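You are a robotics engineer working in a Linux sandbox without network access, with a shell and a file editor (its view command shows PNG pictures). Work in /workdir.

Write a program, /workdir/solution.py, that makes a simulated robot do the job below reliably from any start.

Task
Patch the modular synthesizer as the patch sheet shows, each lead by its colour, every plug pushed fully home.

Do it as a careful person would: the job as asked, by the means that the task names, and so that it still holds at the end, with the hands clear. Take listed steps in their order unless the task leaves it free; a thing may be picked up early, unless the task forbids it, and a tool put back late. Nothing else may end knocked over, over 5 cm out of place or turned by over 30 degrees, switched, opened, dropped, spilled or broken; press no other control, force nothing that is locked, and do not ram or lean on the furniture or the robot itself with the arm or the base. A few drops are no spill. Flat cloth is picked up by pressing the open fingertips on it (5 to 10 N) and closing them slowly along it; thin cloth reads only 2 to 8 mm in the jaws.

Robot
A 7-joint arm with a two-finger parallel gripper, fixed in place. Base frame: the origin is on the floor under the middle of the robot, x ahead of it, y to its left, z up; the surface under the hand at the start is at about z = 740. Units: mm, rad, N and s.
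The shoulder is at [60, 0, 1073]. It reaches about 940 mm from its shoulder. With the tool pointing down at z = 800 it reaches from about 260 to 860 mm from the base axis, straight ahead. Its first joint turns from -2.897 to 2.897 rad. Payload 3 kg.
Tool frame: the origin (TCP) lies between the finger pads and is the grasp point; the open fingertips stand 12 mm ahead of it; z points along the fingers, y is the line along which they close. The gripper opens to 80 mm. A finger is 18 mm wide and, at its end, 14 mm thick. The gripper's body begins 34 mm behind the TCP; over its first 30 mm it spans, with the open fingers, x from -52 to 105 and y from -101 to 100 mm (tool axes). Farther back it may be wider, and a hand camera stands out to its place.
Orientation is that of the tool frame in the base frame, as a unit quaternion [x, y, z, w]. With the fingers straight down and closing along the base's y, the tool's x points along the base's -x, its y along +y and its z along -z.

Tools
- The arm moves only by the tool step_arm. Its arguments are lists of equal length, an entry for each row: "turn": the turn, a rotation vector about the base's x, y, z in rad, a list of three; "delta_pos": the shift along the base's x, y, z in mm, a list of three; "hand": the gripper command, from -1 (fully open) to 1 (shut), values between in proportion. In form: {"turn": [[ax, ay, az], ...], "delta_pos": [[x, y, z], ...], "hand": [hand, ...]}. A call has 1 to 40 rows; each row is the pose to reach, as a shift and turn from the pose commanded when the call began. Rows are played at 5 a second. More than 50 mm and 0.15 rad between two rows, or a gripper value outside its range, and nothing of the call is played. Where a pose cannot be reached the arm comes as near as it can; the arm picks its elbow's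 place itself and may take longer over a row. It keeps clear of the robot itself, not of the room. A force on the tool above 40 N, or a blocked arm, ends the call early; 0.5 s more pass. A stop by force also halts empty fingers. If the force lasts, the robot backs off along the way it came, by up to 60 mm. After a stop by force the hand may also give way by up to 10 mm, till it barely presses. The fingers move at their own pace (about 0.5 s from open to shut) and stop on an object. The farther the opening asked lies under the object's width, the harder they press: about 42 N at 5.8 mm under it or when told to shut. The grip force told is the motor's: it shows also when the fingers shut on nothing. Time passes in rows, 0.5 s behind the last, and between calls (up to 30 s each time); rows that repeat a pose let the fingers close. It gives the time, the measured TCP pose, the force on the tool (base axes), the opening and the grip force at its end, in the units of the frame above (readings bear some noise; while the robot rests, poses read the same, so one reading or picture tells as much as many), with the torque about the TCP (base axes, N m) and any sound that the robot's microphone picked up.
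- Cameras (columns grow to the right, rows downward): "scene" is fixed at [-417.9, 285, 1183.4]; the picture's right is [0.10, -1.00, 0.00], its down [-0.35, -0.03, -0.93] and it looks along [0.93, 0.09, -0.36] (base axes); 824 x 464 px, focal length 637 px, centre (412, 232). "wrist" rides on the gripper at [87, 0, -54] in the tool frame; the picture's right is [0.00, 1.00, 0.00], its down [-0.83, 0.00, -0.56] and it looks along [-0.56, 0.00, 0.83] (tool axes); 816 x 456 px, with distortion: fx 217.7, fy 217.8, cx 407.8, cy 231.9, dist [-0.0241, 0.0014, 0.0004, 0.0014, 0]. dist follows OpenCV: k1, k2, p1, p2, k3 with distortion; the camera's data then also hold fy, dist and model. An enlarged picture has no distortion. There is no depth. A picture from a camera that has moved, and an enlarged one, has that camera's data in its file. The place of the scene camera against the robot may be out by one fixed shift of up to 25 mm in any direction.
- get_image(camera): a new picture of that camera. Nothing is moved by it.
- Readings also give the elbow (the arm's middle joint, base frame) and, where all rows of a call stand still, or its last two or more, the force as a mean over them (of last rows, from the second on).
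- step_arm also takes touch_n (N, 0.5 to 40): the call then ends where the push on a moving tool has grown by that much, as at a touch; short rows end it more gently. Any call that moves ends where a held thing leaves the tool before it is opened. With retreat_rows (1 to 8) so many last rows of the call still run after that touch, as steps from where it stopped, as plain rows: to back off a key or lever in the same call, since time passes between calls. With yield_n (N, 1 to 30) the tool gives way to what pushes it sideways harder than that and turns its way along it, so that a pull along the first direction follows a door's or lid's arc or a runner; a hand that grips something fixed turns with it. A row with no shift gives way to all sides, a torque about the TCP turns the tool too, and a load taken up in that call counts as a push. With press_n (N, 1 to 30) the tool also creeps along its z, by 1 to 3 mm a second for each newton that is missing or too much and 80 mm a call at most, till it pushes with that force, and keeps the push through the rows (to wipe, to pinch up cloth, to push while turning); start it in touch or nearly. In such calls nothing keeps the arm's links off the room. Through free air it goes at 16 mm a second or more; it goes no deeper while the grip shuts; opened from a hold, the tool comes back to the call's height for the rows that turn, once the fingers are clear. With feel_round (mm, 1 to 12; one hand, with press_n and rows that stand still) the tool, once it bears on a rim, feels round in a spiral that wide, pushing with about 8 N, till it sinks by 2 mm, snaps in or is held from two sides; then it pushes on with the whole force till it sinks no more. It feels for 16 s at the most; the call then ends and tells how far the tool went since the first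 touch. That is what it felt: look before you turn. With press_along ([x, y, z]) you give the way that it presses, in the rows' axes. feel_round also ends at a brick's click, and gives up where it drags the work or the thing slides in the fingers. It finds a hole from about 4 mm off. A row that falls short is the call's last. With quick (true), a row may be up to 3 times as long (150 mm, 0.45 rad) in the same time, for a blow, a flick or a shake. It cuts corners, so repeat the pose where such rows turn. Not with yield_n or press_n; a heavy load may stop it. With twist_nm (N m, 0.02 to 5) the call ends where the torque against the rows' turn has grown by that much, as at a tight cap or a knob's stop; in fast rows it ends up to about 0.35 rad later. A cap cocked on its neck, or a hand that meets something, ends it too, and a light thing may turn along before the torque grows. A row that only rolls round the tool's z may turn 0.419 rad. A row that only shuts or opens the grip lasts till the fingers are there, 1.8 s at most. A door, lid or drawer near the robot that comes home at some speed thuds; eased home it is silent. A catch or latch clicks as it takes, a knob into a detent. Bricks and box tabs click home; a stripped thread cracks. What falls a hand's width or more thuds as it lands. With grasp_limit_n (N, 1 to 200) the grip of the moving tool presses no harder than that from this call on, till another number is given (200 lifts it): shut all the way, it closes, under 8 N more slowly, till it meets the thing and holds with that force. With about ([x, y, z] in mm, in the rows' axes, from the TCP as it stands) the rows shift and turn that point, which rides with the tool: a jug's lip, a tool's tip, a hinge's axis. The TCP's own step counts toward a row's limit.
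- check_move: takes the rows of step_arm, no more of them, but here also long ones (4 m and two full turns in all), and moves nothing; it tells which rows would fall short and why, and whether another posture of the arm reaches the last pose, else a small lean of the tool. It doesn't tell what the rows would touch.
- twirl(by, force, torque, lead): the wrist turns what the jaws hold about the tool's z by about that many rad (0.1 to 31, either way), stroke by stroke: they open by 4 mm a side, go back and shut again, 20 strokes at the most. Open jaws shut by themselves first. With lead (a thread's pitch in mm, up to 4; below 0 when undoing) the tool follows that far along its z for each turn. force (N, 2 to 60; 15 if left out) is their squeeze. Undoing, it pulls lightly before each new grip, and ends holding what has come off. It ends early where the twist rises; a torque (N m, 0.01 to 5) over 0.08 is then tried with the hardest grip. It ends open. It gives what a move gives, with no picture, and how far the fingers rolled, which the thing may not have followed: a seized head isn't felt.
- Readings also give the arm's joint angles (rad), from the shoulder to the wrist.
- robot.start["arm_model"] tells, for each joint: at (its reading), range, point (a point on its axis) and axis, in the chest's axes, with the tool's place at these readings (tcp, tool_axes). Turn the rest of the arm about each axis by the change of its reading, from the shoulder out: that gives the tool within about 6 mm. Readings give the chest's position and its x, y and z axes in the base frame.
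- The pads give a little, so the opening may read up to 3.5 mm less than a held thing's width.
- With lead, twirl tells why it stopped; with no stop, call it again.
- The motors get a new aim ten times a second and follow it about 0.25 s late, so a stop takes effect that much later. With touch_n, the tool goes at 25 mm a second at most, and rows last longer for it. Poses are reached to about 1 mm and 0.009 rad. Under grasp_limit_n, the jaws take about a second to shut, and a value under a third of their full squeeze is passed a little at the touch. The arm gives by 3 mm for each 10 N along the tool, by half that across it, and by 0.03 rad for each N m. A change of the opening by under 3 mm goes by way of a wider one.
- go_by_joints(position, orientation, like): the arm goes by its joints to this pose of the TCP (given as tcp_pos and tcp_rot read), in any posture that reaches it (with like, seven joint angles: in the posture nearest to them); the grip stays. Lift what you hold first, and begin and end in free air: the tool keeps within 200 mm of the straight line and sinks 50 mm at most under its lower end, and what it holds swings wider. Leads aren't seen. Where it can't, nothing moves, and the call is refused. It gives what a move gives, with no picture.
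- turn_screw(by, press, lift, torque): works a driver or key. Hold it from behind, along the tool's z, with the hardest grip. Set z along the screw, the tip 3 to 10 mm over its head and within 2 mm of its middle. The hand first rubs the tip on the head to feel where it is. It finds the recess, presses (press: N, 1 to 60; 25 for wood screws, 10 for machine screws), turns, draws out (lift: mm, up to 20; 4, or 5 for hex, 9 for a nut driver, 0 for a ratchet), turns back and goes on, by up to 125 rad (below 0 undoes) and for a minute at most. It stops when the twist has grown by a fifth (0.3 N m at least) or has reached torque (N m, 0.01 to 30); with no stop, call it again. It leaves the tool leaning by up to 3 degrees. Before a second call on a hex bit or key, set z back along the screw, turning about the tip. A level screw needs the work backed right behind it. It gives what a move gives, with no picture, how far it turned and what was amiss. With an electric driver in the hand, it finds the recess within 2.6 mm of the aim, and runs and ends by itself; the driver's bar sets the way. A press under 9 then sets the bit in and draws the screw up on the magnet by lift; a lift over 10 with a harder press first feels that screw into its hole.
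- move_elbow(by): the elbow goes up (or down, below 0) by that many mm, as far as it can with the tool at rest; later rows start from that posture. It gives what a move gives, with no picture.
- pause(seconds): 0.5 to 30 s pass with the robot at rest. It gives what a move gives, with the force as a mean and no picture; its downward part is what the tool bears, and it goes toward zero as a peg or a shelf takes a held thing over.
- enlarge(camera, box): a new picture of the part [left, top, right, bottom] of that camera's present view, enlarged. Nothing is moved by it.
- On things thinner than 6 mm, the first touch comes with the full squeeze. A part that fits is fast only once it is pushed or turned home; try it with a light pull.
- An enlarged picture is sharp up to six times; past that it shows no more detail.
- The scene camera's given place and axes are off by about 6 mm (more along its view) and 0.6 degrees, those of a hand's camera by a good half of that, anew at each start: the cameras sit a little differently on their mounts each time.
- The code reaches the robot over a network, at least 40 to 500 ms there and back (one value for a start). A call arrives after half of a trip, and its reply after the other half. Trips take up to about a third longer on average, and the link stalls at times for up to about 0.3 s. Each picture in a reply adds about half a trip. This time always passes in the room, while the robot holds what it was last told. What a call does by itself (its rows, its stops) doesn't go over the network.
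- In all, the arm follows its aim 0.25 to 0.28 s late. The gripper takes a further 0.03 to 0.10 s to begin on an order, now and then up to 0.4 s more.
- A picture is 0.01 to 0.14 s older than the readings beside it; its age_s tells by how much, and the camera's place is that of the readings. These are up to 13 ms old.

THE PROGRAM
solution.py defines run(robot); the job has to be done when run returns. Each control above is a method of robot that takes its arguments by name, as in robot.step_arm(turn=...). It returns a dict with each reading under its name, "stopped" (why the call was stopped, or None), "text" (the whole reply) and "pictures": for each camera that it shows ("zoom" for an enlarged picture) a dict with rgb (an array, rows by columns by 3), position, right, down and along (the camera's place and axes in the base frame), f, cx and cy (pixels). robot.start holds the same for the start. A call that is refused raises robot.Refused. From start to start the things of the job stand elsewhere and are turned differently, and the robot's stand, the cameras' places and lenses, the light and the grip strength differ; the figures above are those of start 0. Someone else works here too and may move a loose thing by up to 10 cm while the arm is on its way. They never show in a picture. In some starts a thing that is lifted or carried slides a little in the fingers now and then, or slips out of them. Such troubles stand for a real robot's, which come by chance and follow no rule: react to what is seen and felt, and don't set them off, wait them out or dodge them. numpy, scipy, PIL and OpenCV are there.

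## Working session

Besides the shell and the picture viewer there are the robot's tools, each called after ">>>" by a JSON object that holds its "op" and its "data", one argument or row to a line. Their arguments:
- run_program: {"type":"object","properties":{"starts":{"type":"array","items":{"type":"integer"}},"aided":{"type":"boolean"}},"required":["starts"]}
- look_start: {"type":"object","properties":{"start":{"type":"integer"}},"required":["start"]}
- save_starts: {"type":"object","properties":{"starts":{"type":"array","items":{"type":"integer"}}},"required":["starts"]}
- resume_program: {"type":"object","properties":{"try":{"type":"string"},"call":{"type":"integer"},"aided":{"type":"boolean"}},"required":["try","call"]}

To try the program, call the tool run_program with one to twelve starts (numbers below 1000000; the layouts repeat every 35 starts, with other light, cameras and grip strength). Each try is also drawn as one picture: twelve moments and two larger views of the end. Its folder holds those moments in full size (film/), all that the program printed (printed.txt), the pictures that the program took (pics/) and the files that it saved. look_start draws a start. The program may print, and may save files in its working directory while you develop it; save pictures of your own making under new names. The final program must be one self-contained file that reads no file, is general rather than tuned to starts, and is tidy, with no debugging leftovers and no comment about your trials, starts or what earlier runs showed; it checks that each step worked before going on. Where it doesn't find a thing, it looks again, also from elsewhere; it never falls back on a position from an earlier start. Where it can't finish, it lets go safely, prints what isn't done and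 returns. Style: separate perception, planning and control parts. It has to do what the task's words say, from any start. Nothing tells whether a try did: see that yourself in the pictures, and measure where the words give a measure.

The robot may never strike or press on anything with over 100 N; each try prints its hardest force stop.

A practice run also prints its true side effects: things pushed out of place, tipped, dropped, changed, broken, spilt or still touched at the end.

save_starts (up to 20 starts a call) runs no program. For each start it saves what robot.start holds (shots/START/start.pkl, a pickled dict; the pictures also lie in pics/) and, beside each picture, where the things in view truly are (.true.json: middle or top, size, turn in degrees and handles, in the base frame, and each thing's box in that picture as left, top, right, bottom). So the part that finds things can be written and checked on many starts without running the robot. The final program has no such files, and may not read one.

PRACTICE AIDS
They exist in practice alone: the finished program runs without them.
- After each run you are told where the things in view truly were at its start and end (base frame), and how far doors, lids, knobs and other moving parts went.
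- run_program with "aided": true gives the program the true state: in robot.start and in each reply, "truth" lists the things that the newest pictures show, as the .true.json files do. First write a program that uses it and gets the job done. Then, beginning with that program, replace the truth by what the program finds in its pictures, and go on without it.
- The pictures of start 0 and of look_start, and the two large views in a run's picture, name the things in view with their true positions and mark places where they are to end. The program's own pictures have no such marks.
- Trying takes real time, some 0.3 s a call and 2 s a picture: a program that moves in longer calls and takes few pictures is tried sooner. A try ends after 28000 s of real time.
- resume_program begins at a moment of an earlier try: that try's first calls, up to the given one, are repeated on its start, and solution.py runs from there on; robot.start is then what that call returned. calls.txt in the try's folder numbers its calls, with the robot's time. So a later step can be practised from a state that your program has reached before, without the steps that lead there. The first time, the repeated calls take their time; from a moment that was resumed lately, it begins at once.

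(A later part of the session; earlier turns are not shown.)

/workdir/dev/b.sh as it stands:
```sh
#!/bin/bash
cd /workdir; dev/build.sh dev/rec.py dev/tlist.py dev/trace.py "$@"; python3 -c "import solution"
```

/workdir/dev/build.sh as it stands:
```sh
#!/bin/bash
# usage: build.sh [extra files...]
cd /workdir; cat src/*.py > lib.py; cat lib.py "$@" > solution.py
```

```bash
cd /workdir && cat src/k_room.py src/l_grasp.py src/p_arm.py src/p_eye.py
```

```text
# ======================================================================================
# Planning: room for the hand
# ======================================================================================


def lattice(xs, ys, zs):
    return np.array(list(itertools.product(xs, ys, zs)), float)


def fingertips(opening):
    """The corners and edges of the fingers' ends, in the tool frame."""
    inner = opening / 2
    return lattice((-9, 0, 9), (-inner - 14, -inner - 7, -inner, inner, inner + 7, inner + 14), (FINGER_END,))


def hand_points(opening):
    """Points on the undersides of the fingers, the gripper, its camera and the wrist, in the tool frame."""
    flanks = [lattice((-9, 9), (-opening / 2 - out, opening / 2 + out), (z,)) for out, z in ((16, 0), (21, -14), (26, -28))]
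    camera = [lattice((x,), (-15, -5, 5, 15), (z,)) for x, z in
              ((35, -66), (48, -66), (61, -66), (75, -61), (86, -54), (97, -47), (105, -58), (111, -72))]
    wrist = [60 * heading(angle) + UP * z for angle in np.arange(0, 6.2, np.pi / 6) for z in (-130, -190, -250)]
    return np.vstack([fingertips(opening), *flanks, *camera, wrist,
                      lattice((-20, -7, 7, 20), np.linspace(-102, 102, 21), (-34,)),
                      lattice((-22, 22), (-102, -60, 60, 102), (-65, -100)),
                      lattice((-52, -40, -28), np.linspace(-30, 30, 6), (-50,))])


def box_distance(points, low, high):
    """The distance from an axis-parallel box; below zero inside it."""
    beyond = np.maximum(np.subtract(low, points), points - high)
    return np.linalg.norm(np.maximum(beyond, 0), axis=-1) + np.minimum(beyond.max(-1), 0)


class Room:
    """What is known to stand on and around the table."""

    def __init__(self, panel, sheet):
        self.panel, self.sheet = panel, sheet
        self.table = panel.p[2] - PANEL_HEIGHT
        self.plugged = {}                   # jack: colour of the plug in it
        self.others = cKDTree(np.full((1, 3), 1e5))

    def add_surfaces(self, points):
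        """Takes as obstacles those surface points that are not the synthesizer's, the sheet's or the arm's."""
        unknown = (np.minimum(self.from_case(points), self.from_sheet(points)) > 22) & (np.linalg.norm(points[:, :2], axis=1) > 230)
        self.others = cKDTree(obstacle_columns(points[unknown], self.table))

    def from_case(self, points):
        local = np.abs(self.panel.into(points) + UP * 200) - UP * 200
        rim = CASE_HEIGHT - PANEL_HEIGHT
        return np.min([box_distance(local, [-99, -99, -200], [CASE_HALF[0], CASE_FRONT, 0]),
                       box_distance(local, [CASE_HALF[0] - 14, -99, -200], [*CASE_HALF, rim]),
                       box_distance(local, [-99, PANEL_HALF_DEPTH, -200], [CASE_HALF[0], CASE_FRONT, rim])], axis=0)

    def from_sheet(self, points):
        top = SHEET_SIZE[1] * np.sin(SHEET_SLOPE)
        around = box_distance(self.sheet.into(points), [-SHEET_SIZE[0] / 2, 0, -200], [SHEET_SIZE[0] / 2, SHEET_STAND, top])
        return np.maximum(around, sheet_face(self.sheet).into(points)[..., 2]) - 3

    def distance(self, points, ignore=None):
        """How far points are from everything but the table, the loose leads and the plug in jack `ignore`."""
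        local = self.panel.into(points)
        nearest = np.min([self.from_case(points), self.from_sheet(points), box_distance(local, *KNOB_STRIP),
                          self.others.query(points, distance_upper_bound=45.0)[0] - 3], axis=0)
        for jack in self.plugged.keys() - {ignore}:
            top = JACKS[jack] + UP * (PLUG_LENGTH - PIN_LENGTH)
            nearest = np.minimum(nearest, box_distance(local, JACKS[jack], top) - BARREL_RADIUS - 1)
        return np.minimum(nearest, 40.0)

    def clearance(self, poses, points, ignore=None):
        """For each pose, the least distance that these points of the tool keep."""
        return self.distance(np.array([pose.out(points) for pose in poses]), ignore).min(1)

    def floor(self, point):
        """The height of what lies under a point: the panel or the table."""
        return self.panel.p[2] if np.all(np.abs(self.panel.into(point)[:2]) < CASE_HALF) else self.table

    def outward(self, point):
        """The way along which the hand can lie beside the nearest side of the case."""
        x, y, _ = self.panel.into(point)
        return self.panel.R @ ([np.sign(x), 0, 0] if abs(y) - CASE_HALF[1] > abs(x) - CASE_HALF[0] + 20 else [0, -1, 0])

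    def hides(self, eye, point):
        return bool(self.distance(np.linspace(point + 4 * unit(eye - point), eye, 60)).min() < 0)


def strain(pose):
    """Zero where the arm reaches a pose with ease, and over 1 where it does not reach it."""
    wrist = pose.out([0, 0, -207.0]) - SHOULDER
    down = wrist @ pose.R[:, 2]
    stretch = np.hypot(np.sqrt(max(wrist @ wrist - down ** 2, 0.0)) - 88.0, down)
    roll = wrist_roll(pose)
    return max(0.0, (stretch - 690) / 30, (330 - np.linalg.norm(pose.p[:2])) / 60,
               1 + (ROLL_RANGE[0] - roll) / 0.25, 1 + (roll - ROLL_RANGE[1]) / 0.25)


def turning(start, end):
    return float(np.linalg.norm(lean_and_yaw(end) - lean_and_yaw(start)))


def route(room, start, end, points, anchor=None):
    """Waypoints from one pose in free air to another, on the first way that keeps these tool points clear.

    With an anchor, the way keeps as near to it as the lead in the hand needs.
    """
    def lifted(pose, height):
        place = pose.p + UP * max(0.0, room.panel.p[2] + height - pose.p[2])
        if anchor is not None:
            place += level(anchor - place) * max(0.0, np.linalg.norm(place - anchor) - max(SLACK_REACH, np.linalg.norm(pose.p - anchor))) * 1.2
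        return Pose(place, pose.R)

    ways = []
    for height in (CRUISE, CRUISE + 60, CRUISE + 130):
        first, last = lifted(start, height), lifted(end, height)
        between = room.panel.into((first.p + last.p) / 2)
        hub = room.panel.out([np.clip(between[0], -200, 200), -70.0, between[2]])
        ways += [[first, last, end], [first, Pose(hub, first.R), Pose(hub, last.R), last, end]]
    need = min(12.0, room.clearance([start, end], points).min() - 1)
    kept = []
    for way in ways:
        kept.append(room.clearance(interpolate([start, *way], 20.0, 0.15), points).min())
        if kept[-1] >= need:
            return way
    return ways[int(np.argmax(kept))]


def viewpoints(room, target, start, facing=None):
    """Two poses side by side from which the hand camera looks down on a point of the table."""
    yaws = np.r_[yaw_of(start if facing is None else Pose(target, axes(-UP, facing))) + np.radians(np.arange(0, 360, 30))]
    points, options = hand_points(LOOKING_OPENING), []
    around = target + lattice((-25, 25), (-25, 25), (0,))
    around = np.vstack([target, around[room.distance(around) > 6]])
    for yaw, back in itertools.product(yaws, (30.0, 0.0, 75.0)):
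        R = axes(-UP, heading(yaw))
        poses = [Pose(np.r_[target[:2], room.panel.p[2] + CRUISE] + R @ [-back, aside, 0], R) for aside in (-110, -50, 0, 50, 110)]
        hidden = [np.mean([room.hides(pose.out(CAMERA_PLACE), point) for point in around]) for pose in poses]
        costs = [6 * blind + 10 * (strain(pose) > 1) + 0.5 * strain(pose) + max(0.0, 20 - kept)
                 for pose, blind, kept in zip(poses, hidden, room.clearance(poses, points))]
        cost = 0.4 * angle_between(R[:, 0], heading(yaws[0])) + abs(back - 30) / 100
        for first, second, extra in ((1, 3, 0.0), (0, 2, 0.3), (2, 4, 0.3)):
            options.append((cost + extra + costs[first] + costs[second], [poses[first], poses[second]]))
    return sorted(min(options, key=lambda option: option[0])[1], key=lambda pose: np.linalg.norm(pose.p - start.p))


# ======================================================================================
# Planning: grasps, the roll against the case, and laying a lead out
# ======================================================================================


@dataclass
class Grasp:
    pose: Pose
    opening: float
    held: Plug                  # the plug in the tool frame, once the jaws are shut
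    grounded: bool              # whether the fingertips go down to what the plug lies on
    cost: float


def grasp_shape(plug, floor, place, twist, roll, pitch):
    """The grasp of a lying plug at `place`, tip towards the camera, with the hand so turned from plumb and square."""
    R = axes(-UP, turn(UP * twist) @ level(plug.axis)) @ turn([roll, 0, 0]) @ turn([0, pitch, 0])
    opening = (22.0 if abs(roll) < 0.11 else 19.0) + 26 * abs(np.tan(twist))
    axis = unit((plug.axis @ R) * [1, 0, 1])
    ahead = 3.0 - 12 * np.clip(axis[2], 0, 0.3)
    lowest = -(fingertips(opening) @ R[2]).min()
    deepest = (floor + lowest - plug.at(place)[2] + ahead * R[2, 0]) / -R[2, 2]
    depth = max(deepest, 6.5)
    behind = place - max(0.0, depth - 7.5) - 4 * abs(np.sin(twist))
    pinch = np.array([ahead, 0.0, depth])
    cost = (0.4 * max(0.0, depth - 8)) ** 2 + (twist / 0.6) ** 2 + (roll / 0.3) ** 2 + (pitch / 0.5) ** 2 + ((GRIP_PLACES[0] - place) / 8) ** 2
    return Grasp(Pose.placing(pinch, plug.at(behind), R), opening, Plug(pinch + behind * axis, axis), deepest > 4.5,
                 cost + 10 * max(0.0, -axis[2] - 0.1) + (np.inf if depth > DEEPEST_PINCH else 0.0))


def clutter_cost(grasp, clutter):
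    """What it costs that other leads lie under the open fingers, or between them and the plug."""
    local = np.abs(grasp.pose.into(clutter)[:, :2])
    across = local[local[:, 0] < 10.5, 1]
    under = np.sum((across > grasp.opening / 2 - 1) & (across < grasp.opening / 2 + 15.5))
    swept = np.sum((across > BARREL_RADIUS + 1) & (across <= grasp.opening / 2 - 1))
    return 4 * np.tanh(under / 40) + 3 * np.tanh(swept / 40)


def plan_grasp(room, plug, clutter, failed):
    """The best grasp of a loose plug that leaves the hand room, or None.

    `clutter` holds points of other leads, and `failed` the poses of grasps that did not work.
    """
    twists, rolls = (np.radians(sorted({*angles, *(-angle for angle in angles)})) for angles in ((0, 15, 30, 45), (0, 3, 5, 7, 9, 11)))
    floor, best = room.floor(plug.middle), None
    shapes = [grasp_shape(plug, floor, *shape) for shape in itertools.product(GRIP_PLACES, twists, rolls, np.radians([-10, 0, 12, 22]))]
    for grasp in sorted(shapes, key=lambda shape: shape.cost):
        limit = best.cost if best else np.inf
        if grasp.cost >= limit:
            break
        effort = strain(grasp.pose)
        grasp.cost += effort + clutter_cost(grasp, clutter)
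        for pose in failed:
            away = np.linalg.norm(pose.p - grasp.pose.p)
            grasp.cost += (away < 20) * (1 + 2 * (away + 25 * turning(pose, grasp.pose) < 6))
        if effort > 1 or grasp.cost >= limit:
            continue
        points = grasp.pose.out(hand_points(grasp.opening))
        points[:, 2] = np.maximum(points[:, 2], floor + 5)
        kept = room.distance(points).min()
        grasp.cost += 0.25 * max(0.0, 6 - kept)
        if kept >= 1.0 and grasp.cost < limit:
            best = grasp
    return best


def plan_laying(room, jack, clutter, failed):
    """Where to lay a plug down for an easy grasp, pointing away from the case and within its lead's reach of a jack."""
    places = [([side * x, y], [side, -0.8 * (y < -80)]) for side in (-1, 1) for x in (250, 275, 300) for y in (-90, -60, -30, 0)]
    places += [([x, -135], [0, -1]) for x in range(-160, 161, 40)]
    points, options = hand_points(LOOKING_OPENING), []
    for place, way in places:
        middle, axis = room.panel.out([*place, BARREL_RADIUS - PANEL_HEIGHT]), room.panel.R @ unit([*way, 0])
        grasps = [Pose(middle + UP * 7, axes(-UP, turn(UP * twist) @ axis)) for twist in (-0.35, 0.0, 0.35)]
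        away = np.linalg.norm(place - JACKS[jack, :2])
        cost = np.mean(40 - room.clearance(grasps, points)) / 10 + 3 * strain(grasps[1]) + abs(away - 180) / 80 + 5 * (away > 250)
        cost += 3 * np.tanh(np.exp(-np.sum((clutter - middle) ** 2, axis=1) / 35 ** 2).sum() / 15)
        cost += sum(np.linalg.norm(pose.p - middle) < 50 for pose in failed)
        options.append((cost, Plug(middle + PLUG_MIDDLE * axis, axis)))
    return min(options, key=lambda option: option[0])[1]


def dip_of(held):
    """How far a held plug points from the tool's x towards its z."""
    return float(np.arctan2(held.axis[2], held.axis[0]))


def pinch_of(held):
    """The middle of the part of a held plug's barrel that lies between the pads, as a distance from its tip."""
    behind = np.linspace(PIN_LENGTH, BARREL_END, 53)
    gaps = box_distance(held.at(behind) * [1, 0, 1], [-9, -1, -10], [9, 1, FINGER_END])
    return float(behind[gaps <= max(gaps.min(), 0.0)].mean())


def roll_path(held, contact, inward):
    """Poses that stand a held plug upright about its tip, which rests at `contact` on a wall that it faces."""
    dip, reach = dip_of(held), pinch_of(held) + 1.0
    pinch, tilt = held.at(reach), np.clip(ROLL_START - dip, 0.0, 0.55)
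    square = axes(-UP, inward)
    poses = []
    for share in np.linspace(0, 1, 16):
        angle = dip + tilt + share * (ROLL_END - dip - tilt)
        radius = reach - 2.5 * min(1.0, 1.75 * share)
        place = contact + radius * (UP * np.sin(angle) - inward * np.cos(angle))
        poses.append(Pose.placing(pinch, place, square @ turn([0, -tilt * (1 - share), 0])))
    return poses


def plan_roll(room, held, start, jack, anchor, tried):
    """The best place on the case to stand a held plug upright, with the lead's other end at `anchor`.

    Gives the contact and the way into the wall, both in the panel's frame.
    """
    walls = [([side * CASE_HALF[0], y, -6.0], [-side, 0.0, 0.0]) for side in (-1, 1) for y in (-45, -58, -30, -15, 0, 20)]
    walls += [([x, -CASE_FRONT, -6.0], [0.0, 1.0, 0.0]) for x in range(-140, 141, 35)]
    points, options = hand_points(12.0), []
    for index, (contact, inward) in enumerate(walls):
        way = room.panel.R @ inward
        path = roll_path(held, room.panel.out(contact), way)
        poses = [path[0].shifted(-12 * way), *path[::3]]
        cost = 0.5 * max(0.0, 8 - room.clearance(poses, points).min()) + 10 * (strain(path[0]) > 1) + strain(path[0])
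        cost += (np.linalg.norm(path[0].p - start.p) + 2 * np.linalg.norm(contact - JACKS[jack])) / 500 + 0.15 * turning(start, path[0])
        cost += 0.02 * (index % 6) + 1.5 * (inward[1] > 0) + sum(np.linalg.norm(contact - other) < 25 for other in tried)
        if anchor is not None:
            cost += max(0.0, np.linalg.norm(path[0].p - anchor) - SLACK_REACH) / 15
        options.append((cost, np.array(contact, float), np.array(inward)))
    return min(options, key=lambda option: option[0])[1:]


def plan_insertion(room, held, jack, start, tried=(), run_up=0.0):
    """The tool's pose that has a held plug home in a jack, with room for the fingers to open and to come from ahead."""
    points, options = hand_points(RELEASE_OPENING), []
    home = room.panel.out(JACKS[jack] - UP * PIN_LENGTH)
    for yaw in yaw_of(room.panel) + np.radians(np.arange(0, 360, 15)):
        pose = Pose.placing(held.tip, home, plumb(held, heading(yaw)))
        kept = room.clearance([pose.shifted(heading(yaw) * ahead) for ahead in {0.0, run_up / 2, run_up}], points, jack).min()
        cost = max(0.0, 10 - kept) + 10 * (strain(pose) > 1) + strain(pose) + turning(start, pose)
        options.append((cost + 2 * sum(turning(other, pose) < 0.6 for other in tried), pose))
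    return min(options, key=lambda option: option[0])[1]


def plumb(held, facing):
    """The tool's axes, with its x towards `facing`, that point a held plug straight down."""
    return axes(-UP, facing) @ axes(held.axis, np.array([1.0, 0.0, 0.0])).T

# ======================================================================================
# Control: the arm and its cameras
# ======================================================================================


class Setback(Exception):
    """A step did not work; the job goes on from a fresh look."""


class Arm:
    """Moves the tool to poses of the base frame and keeps the newest readings."""

    def __init__(self, robot):
        self.robot = robot
        self.note(robot.start)
        self.aim = self.pose
        self.opening = 0.0 if self.reading["finger_force"] > 3 else self.gap

    def note(self, reading):
        self.reading = reading
        self.pose = Pose(np.array(reading["tcp_pos"], float), Rotation.from_quat(reading["tcp_rot"]).as_matrix())
        self.gap = reading["finger_gap"]
        self.force = np.array(reading["contact_force"], float)

    def rows(self, poses):
        return dict(turn=[turn_between(self.aim.R, pose.R).tolist() for pose in poses],
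                    delta_pos=[(pose.p - self.aim.p).tolist() for pose in poses],
                    hand=[float(np.clip(1 - self.opening / 40, -1, 1))] * len(poses))

    def play(self, poses, **options):
        """Plays poses as rows. Gives None if all were played, else why the robot stopped."""
        for first in range(0, len(poses), 40):
            part = poses[first:first + 40]
            before = self.aim
            try:
                self.note(self.robot.step_arm(**self.rows(part), **options))
            except self.robot.Refused as refusal:
                raise Setback(f"a move was refused: {refusal}") from None
            if self.reading["stopped"]:
                self.aim = nearest_on_path([before] + part, self.pose)
                return self.reading["stopped"]
            self.aim = self.pose if "press_n" in options else part[-1]
        return None

    def move(self, *targets, step=45.0, spin=0.14, settle=0, opening=None, **options):
        """Goes through the targets along straight lines, in rows of at most `step` and `spin`."""
        if opening is not None:
            self.opening = opening
        poses = interpolate([self.aim, *targets], step, spin)
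        return self.play(poses + poses[-1:] * settle, **options)

    def go(self, *targets, **options):
        """A move that has to be played to its end."""
        stopped = self.move(*targets, **options)
        if stopped:
            raise Setback(f"the arm was stopped: {stopped}")

    def shift(self, by, **options):
        self.go(self.aim.shifted(by), **options)

    def set_grip(self, opening, **options):
        self.opening = opening
        self.play([self.aim], **options)


def nearest_on_path(path, pose):
    """Where a stopped call leaves the commanded pose: on its path if the tool is near that."""
    fine = [path[0]] + interpolate(path, 0.5, 0.004)
    misses = [np.linalg.norm(p.p - pose.p) + 100 * np.linalg.norm(p.R - pose.R) for p in fine]
    return fine[int(np.argmin(misses))] if min(misses) < 4 else pose


class Camera:
    """The hand camera."""

    def __init__(self, arm):
        self.arm = arm
        self.mount = np.zeros(6)
        self.lens = View(arm.robot.start["pictures"]["wrist"])
        self.in_tool = Pose(arm.pose.into(self.lens.stated.p), arm.pose.R.T @ self.lens.stated.R)

    def picture(self):
        return View(self.arm.robot.get_image(camera="wrist")["pictures"]["wrist"], self.mount)

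    def close_up(self, points, margin=8):
        """An enlarged picture that holds these points."""
        self.lens.stated = Pose(self.arm.pose.out(self.in_tool.p), self.arm.pose.R @ self.in_tool.R)
        self.lens.set_mount(self.mount)
        pixels = np.clip(self.lens.project(np.reshape(points, (-1, 3))), 0, self.lens.size)
        low, high = pixels.min(0) - margin, pixels.max(0) + margin
        size = self.lens.size * np.clip(np.max((high - low) / self.lens.size), 1 / 6, 1.0)
        corner = np.clip((low + high - size) / 2, 0, self.lens.size - size)
        box = [int(edge) for edge in (*corner, *(corner + size))]
        return View(self.arm.robot.enlarge(camera="wrist", box=box)["pictures"]["zoom"], self.mount)

    def tool_of(self, view):
        """The tool's pose when a picture was taken, as the camera's own place gives it."""
        return Pose.placing(self.in_tool.p, view.stated.p, view.stated.R @ self.in_tool.R.T)
```

```bash
cd /workdir && cat dev/rec.py dev/tlist.py dev/trace.py dev/calls.py dev/tr.py
```

```text
import pickle as _pk, time as _tm
class Recorder:
    def __init__(s,robot):
        s._r=robot; s.start=robot.start; s.Refused=robot.Refused; s.log=[]; s.trace=[]; s.calls=0; s.t0=_tm.time(); s._add('start',{},robot.start,0)
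    def _add(s,name,k,o,dt):
        o=dict(o)
        if 'pictures' in o: o['pictures']={c:{**p,'rgb':cv2.imencode('.png',p['rgb'])[1]} for c,p in o['pictures'].items()}
        s.log.append((name,k,o,dt))
    def __getattr__(s,name):
        def f(**k):
            s.calls+=1; t=_tm.time(); o=getattr(s._r,name)(**k); s._add(name,k,o,_tm.time()-t); return o
        return f
    def save(s):
        _pk.dump(s.log,open('log.pkl','wb')); _pk.dump(s.trace,open('trace.pkl','wb')); print('real time %.0f s, calls %d'%(_tm.time()-s.t0,len(s.log)))

def fmt(a): return np.array2string(np.asarray(a,float),precision=1,suppress_small=True,separator=',').replace(' ','')
def rep(arm,tag,P=None):
    o=arm.reading; extra=[l for l in o['text'].split('\n') if l.split(':')[0] not in('time','tcp_pos','tcp_rot','contact_force','moment','finger_gap','finger_force','joint angles','elbow','chest position','chest axes',"joints allow a turn about the tool's z of")]
    print(tag,o['time'],fmt(arm.pose.p if P is None else P.into(arm.pose.p)),'e',fmt(arm.pose.p-arm.aim.p),'F',fmt(arm.force),'gap',arm.gap,o['finger_force'],[e[:150] for e in extra])
def tru(o,name):
    print('    ',[(t['centre'],t['yaw'],t['tilt'],t['foot_top_z']) for t in o.get('truth',[]) if name in t['name'] and 'yaw' in t])
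def recorded(f):
    def run(robot):
        robot=Recorder(robot)
        try: f(robot)
        finally: robot.save()
    return run


_TRACE_F=['calibrate','spot_plugs','measure_loose','plan_grasp','plan_roll','measure_held','plan_laying']
_TRACE_M=['survey','seek_panel','look_for_plugs','find_grasp','close_on','stand_upright','line_up','press_home','plug_in','overlook','inspect','take_standing','lay_out','put_down']
_QUIET=['spot_plugs','measure_loose','measure_held','plug_in','seek_panel','survey','find_grasp','plan_roll']


import functools as _ft, copy as _cp, traceback as _tb
_REC=[None]
def _plain(v):
    if isinstance(v,Plug): return ('Plug',v.tip.copy(),v.axis.copy(),v.support)
    if isinstance(v,Pose): return ('Pose',v.p.copy(),v.R.copy())
    if isinstance(v,Grasp): return ('Grasp',_plain(v.pose),v.opening,_plain(v.held),v.grounded,v.cost)
    if isinstance(v,View): return ('View',getattr(v,'idx',None))
    if isinstance(v,(list,tuple)): return [_plain(x) for x in v]
    if isinstance(v,np.ndarray): return v.copy() if v.size<200 else None
    if isinstance(v,dict): return dict(v)
    if isinstance(v,(int,float,str,bool,np.floating,np.integer)): return v
    return None
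def _short(v,P=None):
    if isinstance(v,Plug): return f"P{fmt(v.tip if np.abs(v.tip).max()<200 or P is None else P.into(v.tip))}{np.round(v.axis if np.abs(v.tip).max()<200 or P is None else v.axis@P.R,2).tolist()}s{v.support:.2f}".replace(' ','').replace('s0.00','').replace('-0.0,','0,').replace('0.0,','0,')
    if isinstance(v,Grasp): return f"G(c{v.cost:.1f},o{v.opening:.0f},roll{np.degrees(v.pose.R[2,1]):.0f},pitch{np.degrees(v.pose.R[2,0]):.0f},{_short(v.held)})"
    if isinstance(v,Pose): return fmt(P.into(v.p)) if P else fmt(v.p)
    if isinstance(v,(list,tuple)): return '['+' '.join(_short(x,P) for x in v if not isinstance(x,View))+']'
    if isinstance(v,np.ndarray): return fmt(v) if v.size<10 else '#'
    if isinstance(v,(float,np.floating)): return '%.2f'%v
    if isinstance(v,dict): return str(v)
    return str(v) if v is None or isinstance(v,(int,str,np.integer)) else ''
_JOB=[None]
def _wrap(f,name,method):
    @_ft.wraps(f)
    def g(*a,**k):
        if method: _JOB[0]=a[0]
        J=_JOB[0]; n0=len(_REC[0].log); res='EXC'
        try:
            res=f(*a,**k); return res
        finally:
            P=J.room.panel if J and J.room else None
            st=dict(name=name,n0=n0,n1=len(_REC[0].log),args=_plain(a[1:] if method else a),res=_plain(res),held=_plain(J.held) if J else None,panel=_plain(P),mount=J.camera.mount.copy(),gains=J.gains,plugged=dict(J.room.plugged) if P else {},sheet=_plain(J.room.sheet) if P else None,aim=_plain(J.arm.aim))
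            _REC[0].trace.append(st)
            if name not in _QUIET: print(f"#{_REC[0].calls} t{J.arm.reading['time']:.0f} {name}",*[x for x in a if isinstance(x,(str,int,np.integer))],'->',_short(res,P),*(['| held',_short(J.held),'gap',J.arm.gap,'F',fmt(J.arm.force)] if method and J.held else []))
    return g
for _n in _TRACE_F: globals()[_n]=_wrap(globals()[_n],_n,False)
for _n in _TRACE_M: setattr(Patcher,_n,_wrap(getattr(Patcher,_n),_n,True))
_vi=View.__init__
def _vinit(s,picture,mount=None):
    _vi(s,picture,mount); s.idx=len(_REC[0].log)-1
View.__init__=_vinit
_run=run
def run(robot):
    robot=Recorder(robot); _REC[0]=robot
    try: _run(robot)
    finally:
        robot.save()
        J=_JOB[0]; print('\n'*1000+' '*3000); print('RESULT',len(J.room.plugged) if J and J.room else None,'t',J.arm.reading['time'])
import sys,pickle; sys.path.insert(0,'/workdir/dev'); sys.path.insert(0,'/workdir')
import numpy as np
from scipy.spatial.transform import Rotation as Ro
run=sys.argv[1]
L=pickle.load(open(f'/workdir/runs/{run}/log.pkl','rb')); T=pickle.load(open(f'/workdir/runs/{run}/trace.pkl','rb'))
P=[t['panel'] for t in T if t['panel']][0]; p0,R0=P[1],P[2]
def f(a,n=1): return '('+','.join(('%.'+str(n)+'f')%x for x in a)+')'
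skip=('time','tcp_pos','tcp_rot','contact_force','moment','finger_gap','finger_force','joint angles','elbow','chest position','chest axes',"joints allow a turn about the tool's z of",'mean force')
short={'grasp_limit_n':'lim','touch_n':'touch'}
for rng in sys.argv[2:]:
  a,b=map(int,rng.split('-'))
  for i in range(a,min(b+1,len(L))):
    n,k,o,dt=L[i]
    if 'tcp_pos' not in o: print(i,n); continue
    Rw=Ro.from_quat(o['tcp_rot']).as_matrix(); R=R0.T@Rw
    opts=' '.join(f"{short.get(x,x)}={np.round(v,1)}" for x,v in k.items() if x not in('turn','delta_pos','hand','camera','box'))
    extra=[l[:34].replace('the force on the','') for l in o['text'].split('\n') if l.split(':')[0] not in skip]
    s=f"{i} t{o['time']:.0f}"
    if n=='step_arm': s+=f" r{len(k['hand'])} d{f(np.array(k['delta_pos'][-1])@R0,0)} h{k['hand'][-1]:.2f}"
    else: s+=' '+n
    s+=f" {opts} -> {f((np.array(o['tcp_pos'])-p0)@R0)} y{np.degrees(np.arctan2(R[1,0],R[0,0])):.0f} z{f(np.degrees(R[:2,2]),0)} F{f(np.array(o['contact_force'])@R0,0)} g{o['finger_gap']}/{o['finger_force']:.0f} {' '.join(extra)}"
    s+=' '+' '.join(f"|{t['name'][0]}{f((np.array(t['centre'])-o['tcp_pos'])@Rw)}t{t['tilt']} z{t['centre'][2]:.0f}" for t in o.get('truth',[]) if 'plug' in t['name'] and np.linalg.norm(np.array(t['centre'])-o['tcp_pos'])<32)
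    print(s)
  print()
import sys,pickle; sys.path.insert(0,'/workdir/dev'); sys.path.insert(0,'/workdir')
import numpy as np, cv2, lib
from lib import *
from util import save,draw_plug
from scipy.spatial.transform import Rotation as Ro
def back(v):
    if isinstance(v,tuple):
        if v[0]=='Plug': return Plug(*v[1:])
        if v[0]=='Pose': return Pose(*v[1:])
        if v[0]=='Grasp': return Grasp(back(v[1]),v[2],back(v[3]),v[4],v[5])
        return v
    if isinstance(v,list): return [back(x) for x in v]
    return v
class Run:
    def __init__(s,name):
        s.name=name
        s.L=pickle.load(open(f'/workdir/runs/{name}/log.pkl','rb')); s.T=[{k:back(v) for k,v in t.items()} for t in pickle.load(open(f'/workdir/runs/{name}/trace.pkl','rb'))]
        s.mount=s.T[-1]['mount']; s.gains=s.T[-1]['gains']; s.panel=[t['panel'] for t in s.T if t['panel']][0]
        v=s.view(0,'wrist'); p=s.pose(0); s.in_tool=Pose(p.into(v.stated.p),p.R.T@v.stated.R)
    def pose(s,i): o=s.L[i][2]; return Pose(np.array(o['tcp_pos']),Ro.from_quat(o['tcp_rot']).as_matrix())
    def view(s,i,cam=None):
        P=s.L[i][2]['pictures']; p=dict(P[cam or ('zoom' if 'zoom' in P else 'wrist')]); p['rgb']=cv2.imdecode(p['rgb'],1); v=View(p,s.mount); v.idx=i; return v
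    def tool(s,v): return Pose.placing(s.in_tool.p,v.stated.p,v.stated.R@s.in_tool.R.T)
    def colour_at(s,i):
        c=[t['args'][0] for t in s.T if t['name'] in ('find_plugs','look_for_plugs') and t['n0']<=i]; return c[-1]
def f(a,n=1): return '('+','.join(('%.'+str(n)+'f')%x for x in a)+')'
def tile(ims,n):
    ims=list(ims)
    while len(ims)%n: ims.append(ims[0]*0)
    return np.vstack([np.hstack(ims[i:i+n]) for i in range(0,len(ims),n)])
def label(im,t): cv2.putText(im,t,(5,16),0,.5,(255,255,0),1,cv2.LINE_AA); return im
def true_held(r,i,colour):
    """truth of the held plug in the tool frame around call i (centre, dip from tilt)"""
    idx=[j for j in range(i-1,i+2) if j<len(r.L) and 'tcp_pos' in r.L[j][2]]
    j=idx[0]; pose=r.pose(j)
    c=[t for t in r.L[j][2]['truth'] if t['name']==colour+' patch plug']
    t=min(c,key=lambda t:np.linalg.norm(t['centre']-pose.p))
    cen=pose.into(t['centre'])
    dips=np.radians(np.arange(-60,150,.25)); ax=np.c_[np.cos(dips),0*dips,np.sin(dips)]
    tilt=np.degrees(np.arccos(-(ax@pose.R.T)[:,2]))
    e=np.abs(tilt-t['tilt']); cand=[k for k in range(1,len(e)-1) if e[k]<=e[k-1] and e[k]<e[k+1] and e[k]<3]
    return cen,[float(np.degrees(dips[k])) for k in cand]
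def plot(series,xs,W=900,H=110,marks=()):
    im=np.full((H,W,3),255,np.uint8)
    X=lambda x:(np.asarray(x)-xs[0])/(xs[-1]-xs[0])*(W-1)
    for m in range(int(np.ceil(xs[0])),int(xs[-1])+1):
        cv2.line(im,(int(X(m)),0),(int(X(m)),H if m%5==0 else 5),(200,200,200) if m not in marks else (0,200,0),1)
    for m in marks: cv2.line(im,(int(X(m)),0),(int(X(m)),H),(0,200,0),1)
    for y,c in zip(series,[(0,0,0),(255,0,0),(0,0,255)]):
        y=np.asarray(y); y=(y-y.min())/(np.ptp(y)+1e-9)
        cv2.polylines(im,[np.c_[X(xs),(1-y)*(H-6)+3].astype(np.int32)],False,c,1,cv2.LINE_AA)
    return im
def steady_truth(r,i,colour):
    """averages the in-hand truth over the calls around i in which the plug is held hard"""
    def ok(j): return 0<=j<len(r.L) and ('tcp_pos' not in r.L[j][2] or (r.L[j][2]['finger_force']>0.8*max(o.get('finger_force',0) for _,_,o,_ in r.L) and 'press_n' not in r.L[j][1] and r.L[j][1].get('touch_n',0)<12))
    a=b=i
    if not ok(i-1): a=b=i-1
    while ok(a-1): a-=1
    while ok(b+1): b+=1
    cs=[];dips=np.radians(np.arange(-30,130,.25)); ax=np.c_[np.cos(dips),0*dips,np.sin(dips)]; err=0
    for j in range(a,b+1):
        if 'tcp_pos' not in r.L[j][2]: continue
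        pose=r.pose(j); t=min([t for t in r.L[j][2]['truth'] if t['name']==colour+' patch plug'],key=lambda t:np.linalg.norm(t['centre']-pose.p))
        cs.append(pose.into(t['centre'])); err=err+np.minimum((np.degrees(np.arccos(np.clip(-(ax@pose.R.T)[:,2],-1,1)))-t['tilt'])**2,30)
    err=err+0.004*np.abs(np.degrees(dips)-75); d=dips[np.argmin(err)]; a=np.array([np.cos(d),0,np.sin(d)])
    return Plug(np.mean(cs,0)+25*a,a)
```

```bash
cd /workdir && dev/b.sh
```

```text
(no output)
```

>>> {"op": "run_program", "data": {
  "starts": [0,8],
  "aided": true
}}

```text
start 0: the program ran to its end; ended at 898 s after 477 calls; force stops 0; side effects: none; picture: runs/013_start0/film.png
truly, at the start (base frame, mm): blue patch lead middle [252.0, 509.0, 742.0]; blue patch plug middle [164.0, 437.0, 745.0], turned -39.0 degrees; blue patch plug middle [199.0, 408.0, 745.0], turned -39.0 degrees; red patch lead middle [399.0, 659.0, 742.0]; red patch plug middle [311.0, 587.0, 746.0], turned -39.0 degrees; red patch plug middle [347.0, 558.0, 745.0], turned -39.0 degrees; green patch lead middle [408.0, 180.0, 742.0]; green patch plug middle [274.0, 320.0, 745.0], turned -139.0 degrees; green patch plug middle [542.0, 41.0, 745.0], turned -139.0 degrees; orange patch lead middle [694.0, 238.0, 742.0]; orange patch plug middle [605.0, 168.0, 745.0], turned -41.0 degrees; orange patch plug middle [640.0, 138.0, 745.0], turned -41.0 degrees; purple patch lead middle [777.0, 253.0, 742.0]; purple patch plug middle [722.0, 154.0, 745.0], turned -17.0 degrees; purple patch plug middle [766.0, 140.0, 745.0], turned -17.0 degrees; modular synthesizer middle [484.0, 342.0, 768.0], turned -49.0 degrees
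truly, at the end (base frame, mm): blue patch lead middle [459.0, 479.0, 847.0]; blue patch plug middle [396.0, 463.0, 803.0], turned 46.0 degrees; blue patch plug middle [439.0, 413.0, 803.0], turned 141.0 degrees; red patch lead middle [424.0, 324.0, 815.0]; red patch plug middle [482.0, 363.0, 803.0], turned -75.0 degrees; red patch plug middle [396.0, 376.0, 803.0], turned 32.0 degrees; green patch lead middle [433.0, 322.0, 825.0]; green patch plug middle [397.0, 419.0, 803.0], turned -101.0 degrees; green patch plug middle [525.0, 313.0, 803.0], turned 160.0 degrees; orange patch lead middle [517.0, 244.0, 813.0]; orange patch plug middle [440.0, 326.0, 803.0], turned 139.0 degrees; orange patch plug middle [568.0, 263.0, 803.0], turned -161.0 degrees; purple patch lead middle [482.0, 234.0, 819.0]; purple patch plug middle [569.0, 219.0, 807.0], turned -118.0 degrees; purple patch plug middle [483.0, 276.0, 803.0], turned 160.0 degrees; modular synthesizer middle [484.0, 342.0, 768.0], turned -49.0 degrees
                                                                                                                                                                                                                                                                                                                                                                                                                                                                                                                                                                                                                                                                                                                                                                                                                                                                                                                                                                                                                                                                                                                                                                                                                                                                                                                                                                                                                          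                                                                                                                                                                                                                                                                                                                                                                                                                                                                                                                                                                                                                                                                                                                                                                                                                                                                                                                                                                                                                                                                                                                                                       
RESULT 10 t 898.3

start 8: the program ran to its end; ended at 913 s after 482 calls; force stops 0; side effects: none; picture: runs/013_start8/film.png
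truly, at the start (base frame, mm): blue patch lead middle [395.0, 511.0, 742.0]; blue patch plug middle [315.0, 431.0, 745.0], turned -33.0 degrees; blue patch plug middle [354.0, 405.0, 745.0], turned -33.0 degrees; red patch lead middle [360.0, 338.0, 742.0]; red patch plug middle [250.0, 312.0, 745.0], turned -65.0 degrees; red patch plug middle [269.0, 270.0, 745.0], turned -65.0 degrees; green patch lead middle [496.0, -17.0, 742.0]; green patch plug middle [364.0, 125.0, 745.0], turned -140.0 degrees; green patch plug middle [629.0, -158.0, 745.0], turned -140.0 degrees; orange patch lead middle [741.0, 25.0, 742.0]; orange patch plug middle [663.0, -57.0, 745.0], turned -55.0 degrees; purple patch lead middle [798.0, -36.0, 742.0]; purple patch plug middle [725.0, -123.0, 745.0], turned -28.0 degrees; purple patch plug middle [766.0, -144.0, 745.0], turned -28.0 degrees; modular synthesizer middle [513.0, 157.0, 768.0], turned -43.0 degrees; patch sheet middle [676.0, 337.0, 873.0], turned -43.0 degrees
truly, at the end (base frame, mm): blue patch lead middle [471.0, 300.0, 821.0]; blue patch plug middle [461.0, 223.0, 803.0], turned -76.0 degrees; blue patch plug middle [412.0, 267.0, 803.0], turned 31.0 degrees; red patch lead middle [494.0, 287.0, 823.0]; red patch plug middle [360.0, 321.0, 756.0], turned -95.0 degrees; red patch plug middle [509.0, 178.0, 803.0], turned -28.0 degrees; green patch lead middle [447.0, 193.0, 831.0]; green patch plug middle [558.0, 133.0, 803.0], turned 0.0 degrees; green patch plug middle [418.0, 224.0, 804.0], turned -53.0 degrees; orange patch lead middle [514.0, 85.0, 835.0]; orange patch plug middle [471.0, 136.0, 803.0], turned 159.0 degrees; orange patch plug middle [606.0, 88.0, 803.0], turned 79.0 degrees; purple patch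 lead middle [594.0, 14.0, 834.0]; purple patch plug middle [612.0, 44.0, 803.0], turned -142.0 degrees; purple patch plug middle [520.0, 92.0, 803.0], turned -90.0 degrees; modular synthesizer middle [513.0, 157.0, 768.0], turned -43.0 degrees
                                                                                                                                                                                                                                                                                                                                                                                                                                                                                                                                                                                                                                                                                                                                                                                                                                                                                                                                                                                                                                                                                                                                                                                                                                                                                                                                                                                                                                                                                                                                                                                                                                                                                                                                                                                                                                                                                                                                                                                                                                                                                                                                                                                                                                           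                                                                                                                                                                                                                                                                                                                                       
RESULT 9 t 912.6
```

```bash
cd /workdir && grep -v '^ *$' runs/013_start0/printed.txt | cut -c1-190
```

```text
#19 t21 calibrate -> [[484.4,343.2,793.2] [0.5,3.8,-2.7,-0.,-0.,0.] 0.02]
#25 t35 look_for_plugs blue -> [[P[-276.8,-204.7,-46.6][0.18,-0.98,-0.0]s0.86 P[-231.7,-196.8,-46.6][0.17,-0.99,-0.0]s0.85] []]
#25 t35 plan_grasp -> G(c0.0,o22,roll0,pitch0,P[37.5,0.,6.6][1.0,0,0.0])
#25 t35 plan_grasp -> G(c0.0,o22,roll0,pitch0,P[37.5,0.,6.6][1.0,0,0.0])
#27 t39 plan_grasp -> G(c0.0,o22,roll0,pitch0,P[37.5,0.,6.6][1.0,0,0.0])
#31 t46 close_on -> None | held P[37.5,0.,5.8][1.0,0,0.0] gap 9.6 F [-0.6,-0.1,0.4]
#38 t62 stand_upright blue 0 -> None | held P[4.1,1.,41.1][0.09,0,1.0] gap 9.9 F [-0.7,0.9,0.5]
#41 t64 line_up blue 0 -> [-150.9,11.6,41.6] | held P[4.9,1.,40.7][0.07,0,1.0]s0.86 gap 9.9 F [0.5,0.1,0.5]
#47 t75 press_home 0 -> None
#57 t91 look_for_plugs blue -> [[P[-228.5,-81.2,-46.6][-0.09,-1.0,-0.0]s0.84] []]
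#57 t91 plan_grasp -> G(c2.2,o19,roll-9,pitch0,P[34.8,0.,10.2][1.0,0,0.0])
#59 t94 plan_grasp -> G(c2.2,o19,roll-9,pitch0,P[34.8,0.,10.2][1.0,0,0.0])
#63 t101 close_on -> None | held P[34.8,-0.1,9.3][1.0,0,0.0] gap 9.2 F [0.,-0.6,-0.2]
#70 t116 stand_upright blue 3 -> None | held P[2.8,0.8,43.7][0.09,0,1.0] gap 9.9 F [0.1,0.4,0.3]
#73 t119 line_up blue 3 -> [-81.6,11.2,43.7] | held P[-0.4,1.2,43.6][0.02,0,1.0]s0.78 gap 9.9 F [-0.7,0.2,1.]
#78 t124 line_up blue 3 -> [-82.1,11.,43.3] | held P[-0.3,1.1,43.3][0.01,0,1.0]s0.75 gap 9.9 F [0.2,-1.3,-1.]
#85 t142 press_home 3 -> None
#89 t149 look_for_plugs red -> [[P[-248.9,13.1,-46.6][0.17,-0.99,-0.0]s0.85 P[-294.1,5.1,-46.6][0.17,-0.99,-0.0]s0.85] []]
#89 t149 plan_grasp -> G(c0.8,o37,roll-3,pitch0,P[34.7,0.,7.3][1.0,0,-0.03])
#89 t149 plan_grasp -> G(c1.9,o48,roll3,pitch0,P[33.,0.,10.2][1.0,0,0.05])
#91 t154 plan_grasp -> G(c0.8,o37,roll-3,pitch0,P[34.7,0.,7.4][1.0,0,-0.03])
#95 t162 close_on -> None | held P[34.7,-0.,6.5][1.0,0,-0.03] gap 9.6 F [0.7,0.5,0.]
#102 t176 stand_upright red 5 -> None | held P[3.4,1.,43.4][0.09,0,1.0] gap 9.9 F [-0.6,-0.4,0.6]
#105 t180 line_up red 5 -> [-83.2,-44.8,42.9] | held P[3.,1.,42.9][0.06,0,1.0]s0.82 gap 9.9 F [-0.4,-0.1,-0.1]
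#110 t184 line_up red 5 -> [-82.8,-44.9,43.] | held P[2.8,1.1,43.][0.07,0,1.0]s0.86 gap 9.9 F [-0.6,-0.7,-0.4]
#117 t198 press_home 5 -> None
#127 t214 look_for_plugs red -> [[P[-255.7,6.2,-47.1][-0.68,0.73,-0.04]s0.89 P[-48.5,-39.6,3.2][0.91,0.11,-0.4]s0.49] []]
#127 t214 plan_grasp -> G(c2.0,o19,roll11,pitch0,P[34.3,0.,11.5][1.0,0,0.04])
#129 t223 plan_grasp -> G(c2.1,o19,roll11,pitch0,P[34.3,0.,11.4][1.0,0,0.04])
#133 t230 close_on -> None | held P[34.3,0.1,10.7][1.0,0,0.04] gap 9.7 F [0.,-0.8,-0.3]
#140 t247 stand_upright red 6 -> None | held P[1.3,1.,41.6][0.09,0,1.0] gap 9.9 F [-0.4,0.6,0.1]
#143 t250 line_up red 6 -> [-10.3,11.,42.6] | held P[0.5,1.,42.8][0.16,0,0.99]s0.90 gap 9.9 F [-0.8,0.,0.5]
#149 t261 press_home 6 -> None
#153 t270 look_for_plugs green -> [[P[-145.6,-174.7,-46.5][-1.0,-0.05,0.0]s0.86] []]
#153 t270 plan_grasp -> G(c0.4,o22,roll5,pitch0,P[36.2,0.,8.7][1.0,0,-0.0])
#155 t273 plan_grasp -> G(c0.4,o22,roll5,pitch0,P[36.2,0.,8.7][1.0,0,-0.0])
#159 t281 close_on -> None | held P[36.2,0.1,7.7][1.0,0,-0.0] gap 9.7 F [0.2,0.4,-0.4]
#166 t299 stand_upright green 1 -> None | held P[3.,1.,42.7][0.09,0,1.0] gap 9.6 F [-0.1,0.2,0.1]
#169 t302 line_up green 1 -> [-119.4,-17.1,38.3] | held P[1.9,0.9,38.6][-0.08,0,1.0]s0.82 gap 9.6 F [-0.9,0.1,1.2]
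#175 t313 press_home 1 -> None
#185 t329 look_for_plugs green -> [[P[-82.5,-85.4,-47.][0.99,-0.17,-0.03]s0.76 P[-106.5,4.3,4.][0.29,0.69,-0.66]s0.43] []]
#185 t329 plan_grasp -> None
#191 t339 plan_laying 1 -> P[-296.1,-106.9,-46.5][-0.78,-0.62,0.0]
#195 t349 take_standing 1 -> None | held P[0.,0.,41.][0,0,1.0] gap 9.6 F [-0.7,0.6,0.7]
#201 t377 lay_out green 1 -> None | held P[0.,0.,41.][0,0,1.0] gap 9.1 F [-0.3,0.4,0.]
#204 t380 line_up green 1 -> [-113.3,-16.9,41.4] | held P[-2.8,1.1,41.3][-0.03,0,1.0]s0.74 gap 9.1 F [-0.4,0.1,-1.6]
#209 t384 line_up green 1 -> [-114.,-16.8,41.1] | held P[-2.4,1.1,40.8][-0.04,0,1.0]s0.69 gap 9.1 F [-0.7,0.,-0.6]
#216 t403 press_home 1 -> None
#220 t411 look_for_plugs green -> [[P[-262.1,-144.,-46.6][-0.98,-0.21,0.0]s0.86] []]
#220 t411 plan_grasp -> G(c0.2,o29,roll0,pitch0,P[36.5,0.,6.6][1.0,0,-0.0])
#222 t415 plan_grasp -> G(c0.2,o29,roll0,pitch0,P[36.4,0.,6.8][1.0,0,0.01])
#226 t423 close_on -> None | held P[36.4,0.,6.2][1.0,0,0.01] gap 9.5 F [0.7,0.6,0.4]
#233 t440 stand_upright green 9 -> None | held P[3.,1.2,38.2][0.09,0,1.0] gap 9.8 F [-0.3,0.3,-0.2]
#236 t446 line_up green 9 -> [49.6,6.2,35.3] | held P[3.4,1.,35.2][-0.04,0,1.0]s0.91 gap 9.8 F [0.3,-0.6,-0.2]
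#241 t451 line_up green 9 -> [49.5,5.1,34.5] | held P[3.6,1.,34.5][-0.06,0,1.0]s0.77 gap 9.8 F [0.2,0.3,0.3]
#248 t465 press_home 9 -> None
#252 t474 look_for_plugs orange -> [[P[214.3,-46.3,-46.6][0.15,-0.99,0.0]s0.80 P[260.,-39.5,-46.6][0.17,-0.99,0.0]s0.77] []]
#252 t474 plan_grasp -> G(c3.7,o19,roll11,pitch0,P[27.5,0.,11.][1.0,0,-0.0])
#252 t474 plan_grasp -> G(c1.1,o19,roll9,pitch0,P[34.8,0.,10.2][1.0,0,-0.0])
#254 t478 plan_grasp -> G(c1.4,o19,roll9,pitch0,P[34.3,0.,10.][1.0,0,-0.02])
#258 t486 close_on -> None | held P[34.3,0.1,9.3][1.0,0,-0.02] gap 9.5 F [0.,-0.7,-0.4]
#265 t501 stand_upright orange 12 -> None | held P[1.9,0.7,43.9][0.09,0,1.0] gap 9.8 F [-1.3,-0.2,-0.5]
#268 t504 line_up orange 12 -> [113.,11.9,43.1] | held P[-0.6,1.,43.1][0.04,0,1.0]s0.74 gap 9.8 F [-0.1,0.1,-0.9]
#273 t509 line_up orange 12 -> [113.3,11.4,43.4] | held P[-1.2,1.,43.2][0.03,0,1.0]s0.73 gap 9.8 F [-0.7,0.4,0.5]
#279 t520 press_home 12 -> None
#289 t536 look_for_plugs orange -> [[P[196.5,-46.7,-49.4][0.17,-0.96,-0.21]s0.49] []]
#289 t536 plan_grasp -> None
#295 t546 plan_laying 12 -> P[327.,-30.,-46.5][1.0,0,0.0]
#299 t557 take_standing 12 -> None | held P[0.,0.,41.][0,0,1.0] gap 9.8 F [-0.4,2.1,0.2]
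#305 t582 lay_out orange 12 -> None | held P[0.,0.,41.][0,0,1.0] gap 9.8 F [-0.7,-0.8,0.2]
#308 t584 line_up orange 12 -> [115.7,11.2,40.3] | held P[-0.1,1.1,40.][0,0,1.0]s0.71 gap 9.8 F [-0.2,0.3,1.1]
#314 t595 press_home 12 -> None
#318 t604 look_for_plugs orange -> [[P[324.2,7.1,-46.6][0.94,-0.34,-0.0]s0.80] []]
#318 t604 plan_grasp -> G(c0.0,o22,roll0,pitch0,P[37.5,0.,6.6][1.0,0,0.0])
#320 t608 plan_grasp -> G(c0.0,o22,roll0,pitch0,P[37.5,0.,6.6][1.0,0,-0.0])
#324 t616 close_on -> None | held P[37.5,0.,5.8][1.0,0,-0.0] gap 9.9 F [0.6,-1.2,-0.1]
#331 t632 stand_upright orange 8 -> None | held P[4.1,0.7,41.4][0.09,0,1.0] gap 9.9 F [-0.2,0.4,0.]
#334 t636 line_up orange 8 -> [-13.6,-44.7,40.2] | held P[0.4,1.,40.3][-0.07,0,1.0]s0.78 gap 9.9 F [-0.5,-0.4,-0.5]
#339 t641 line_up orange 8 -> [-13.4,-44.9,40.7] | held P[-0.1,0.7,40.5][-0.07,-0.01,1.0]s0.76 gap 9.9 F [0.3,-0.7,-0.7]
#346 t654 press_home 8 -> None
#350 t662 look_for_plugs purple -> [[P[311.5,36.3,-46.6][0.54,-0.84,-0.0]s0.61 P[350.3,60.3,-46.6][0.53,-0.85,-0.0]s0.61] []]
#350 t662 plan_grasp -> G(c0.0,o22,roll0,pitch0,P[37.5,0.,6.6][1.0,0,0.0])
#350 t662 plan_grasp -> G(c0.0,o22,roll0,pitch0,P[37.5,0.,6.6][1.0,0,0.0])
#352 t666 plan_grasp -> G(c0.0,o22,roll0,pitch0,P[37.5,0.,6.6][1.0,0,0.0])
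#356 t673 close_on -> None | held P[37.5,0.,5.6][1.0,0,0.0] gap 9.7 F [-0.8,-0.1,0.1]
#363 t689 stand_upright purple 13 -> None | held P[4.,0.8,40.7][0.09,0,1.0] gap 10.3 F [-0.3,-0.1,-0.4]
#366 t692 line_up purple 13 -> [151.6,-15.7,41.1] | held P[1.5,0.9,41.2][-0.02,0,1.0]s0.79 gap 10.3 F [0.1,-0.6,0.2]
#377 t710 press_home 13 -> None
#387 t725 look_for_plugs purple -> [[P[301.9,-0.7,-46.5][0.77,-0.63,0.0]s0.75] []]
#387 t725 plan_grasp -> G(c0.0,o22,roll0,pitch0,P[37.5,0.,6.5][1.0,0,-0.0])
#389 t730 plan_grasp -> G(c0.0,o22,roll0,pitch0,P[37.5,0.,6.2][1.0,0,-0.01])
#393 t737 close_on -> None | held P[37.5,0.,5.3][1.0,0,-0.01] gap 9.4 F [0.5,-0.3,-0.8]
#397 t748 overlook -> None | held P[37.5,0.,5.3][1.0,0,-0.01] gap 9.9 F [-0.3,0.5,0.3]
#403 t762 stand_upright purple 11 -> None | held P[4.,0.8,41.][0.09,0,1.0] gap 9.6 F [-0.3,-0.2,0.]
#406 t765 line_up purple 11 -> [51.7,-44.7,40.8] | held P[0.3,1.,40.4][-0.04,0,1.0]s0.69 gap 9.6 F [0.2,-0.1,-0.2]
#411 t770 line_up purple 11 -> EXC | held P[12.,0.9,32.6][0.47,0,0.88]s0.40 gap 9.6 F [-0.5,-0.4,-0.1]
#414 t774 stand_upright purple 11 -> None | held P[1.,0.9,39.4][-0.06,0,1.0]s0.88 gap 9.6 F [0.,-0.4,-0.6]
#417 t778 line_up purple 11 -> [48.8,-45.4,32.3] | held P[0.8,1.,32.][0.05,0,1.0]s0.40 gap 9.6 F [-0.2,0.,-0.6]
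#422 t782 line_up purple 11 -> [49.5,-45.,29.] | held P[-6.2,1.,28.2][-0.21,0,0.98]s0.34 gap 9.6 F [0.5,0.9,-0.4]
#428 t804 line_up purple 11 -> EXC | held P[-14.4,0.6,32.8][-0.4,-0.01,0.91]s0.47 gap 9.6 F [-0.3,0.3,0.7]
#435 t824 stand_upright purple 11 -> None | held P[5.4,1.,37.9][0.09,0,1.0] gap 9.8 F [0.3,-0.5,-0.3]
#438 t826 line_up purple 11 -> [48.3,-49.2,38.9] | held P[3.1,1.,38.6][-0.03,0,1.0]s0.61 gap 9.8 F [-0.2,-0.1,0.8]
#444 t836 press_home 11 -> None
#458 t865 inspect -> {0: 1.0, 3: 0.75, 5: 0.75, 6: 1.0, 1: 1.0, 9: 1.25, 12: 0.75, 8: 1.0, 13: 3.75, 11: 1.5}
#462 t873 take_standing 13 -> None | held P[0.,0.,41.][0,0,1.0] gap 9.8 F [2.2,2.5,-0.3]
#476 t894 press_home 13 -> None
real time 1888 s, calls 478
RESULT 10 t 898.3
```

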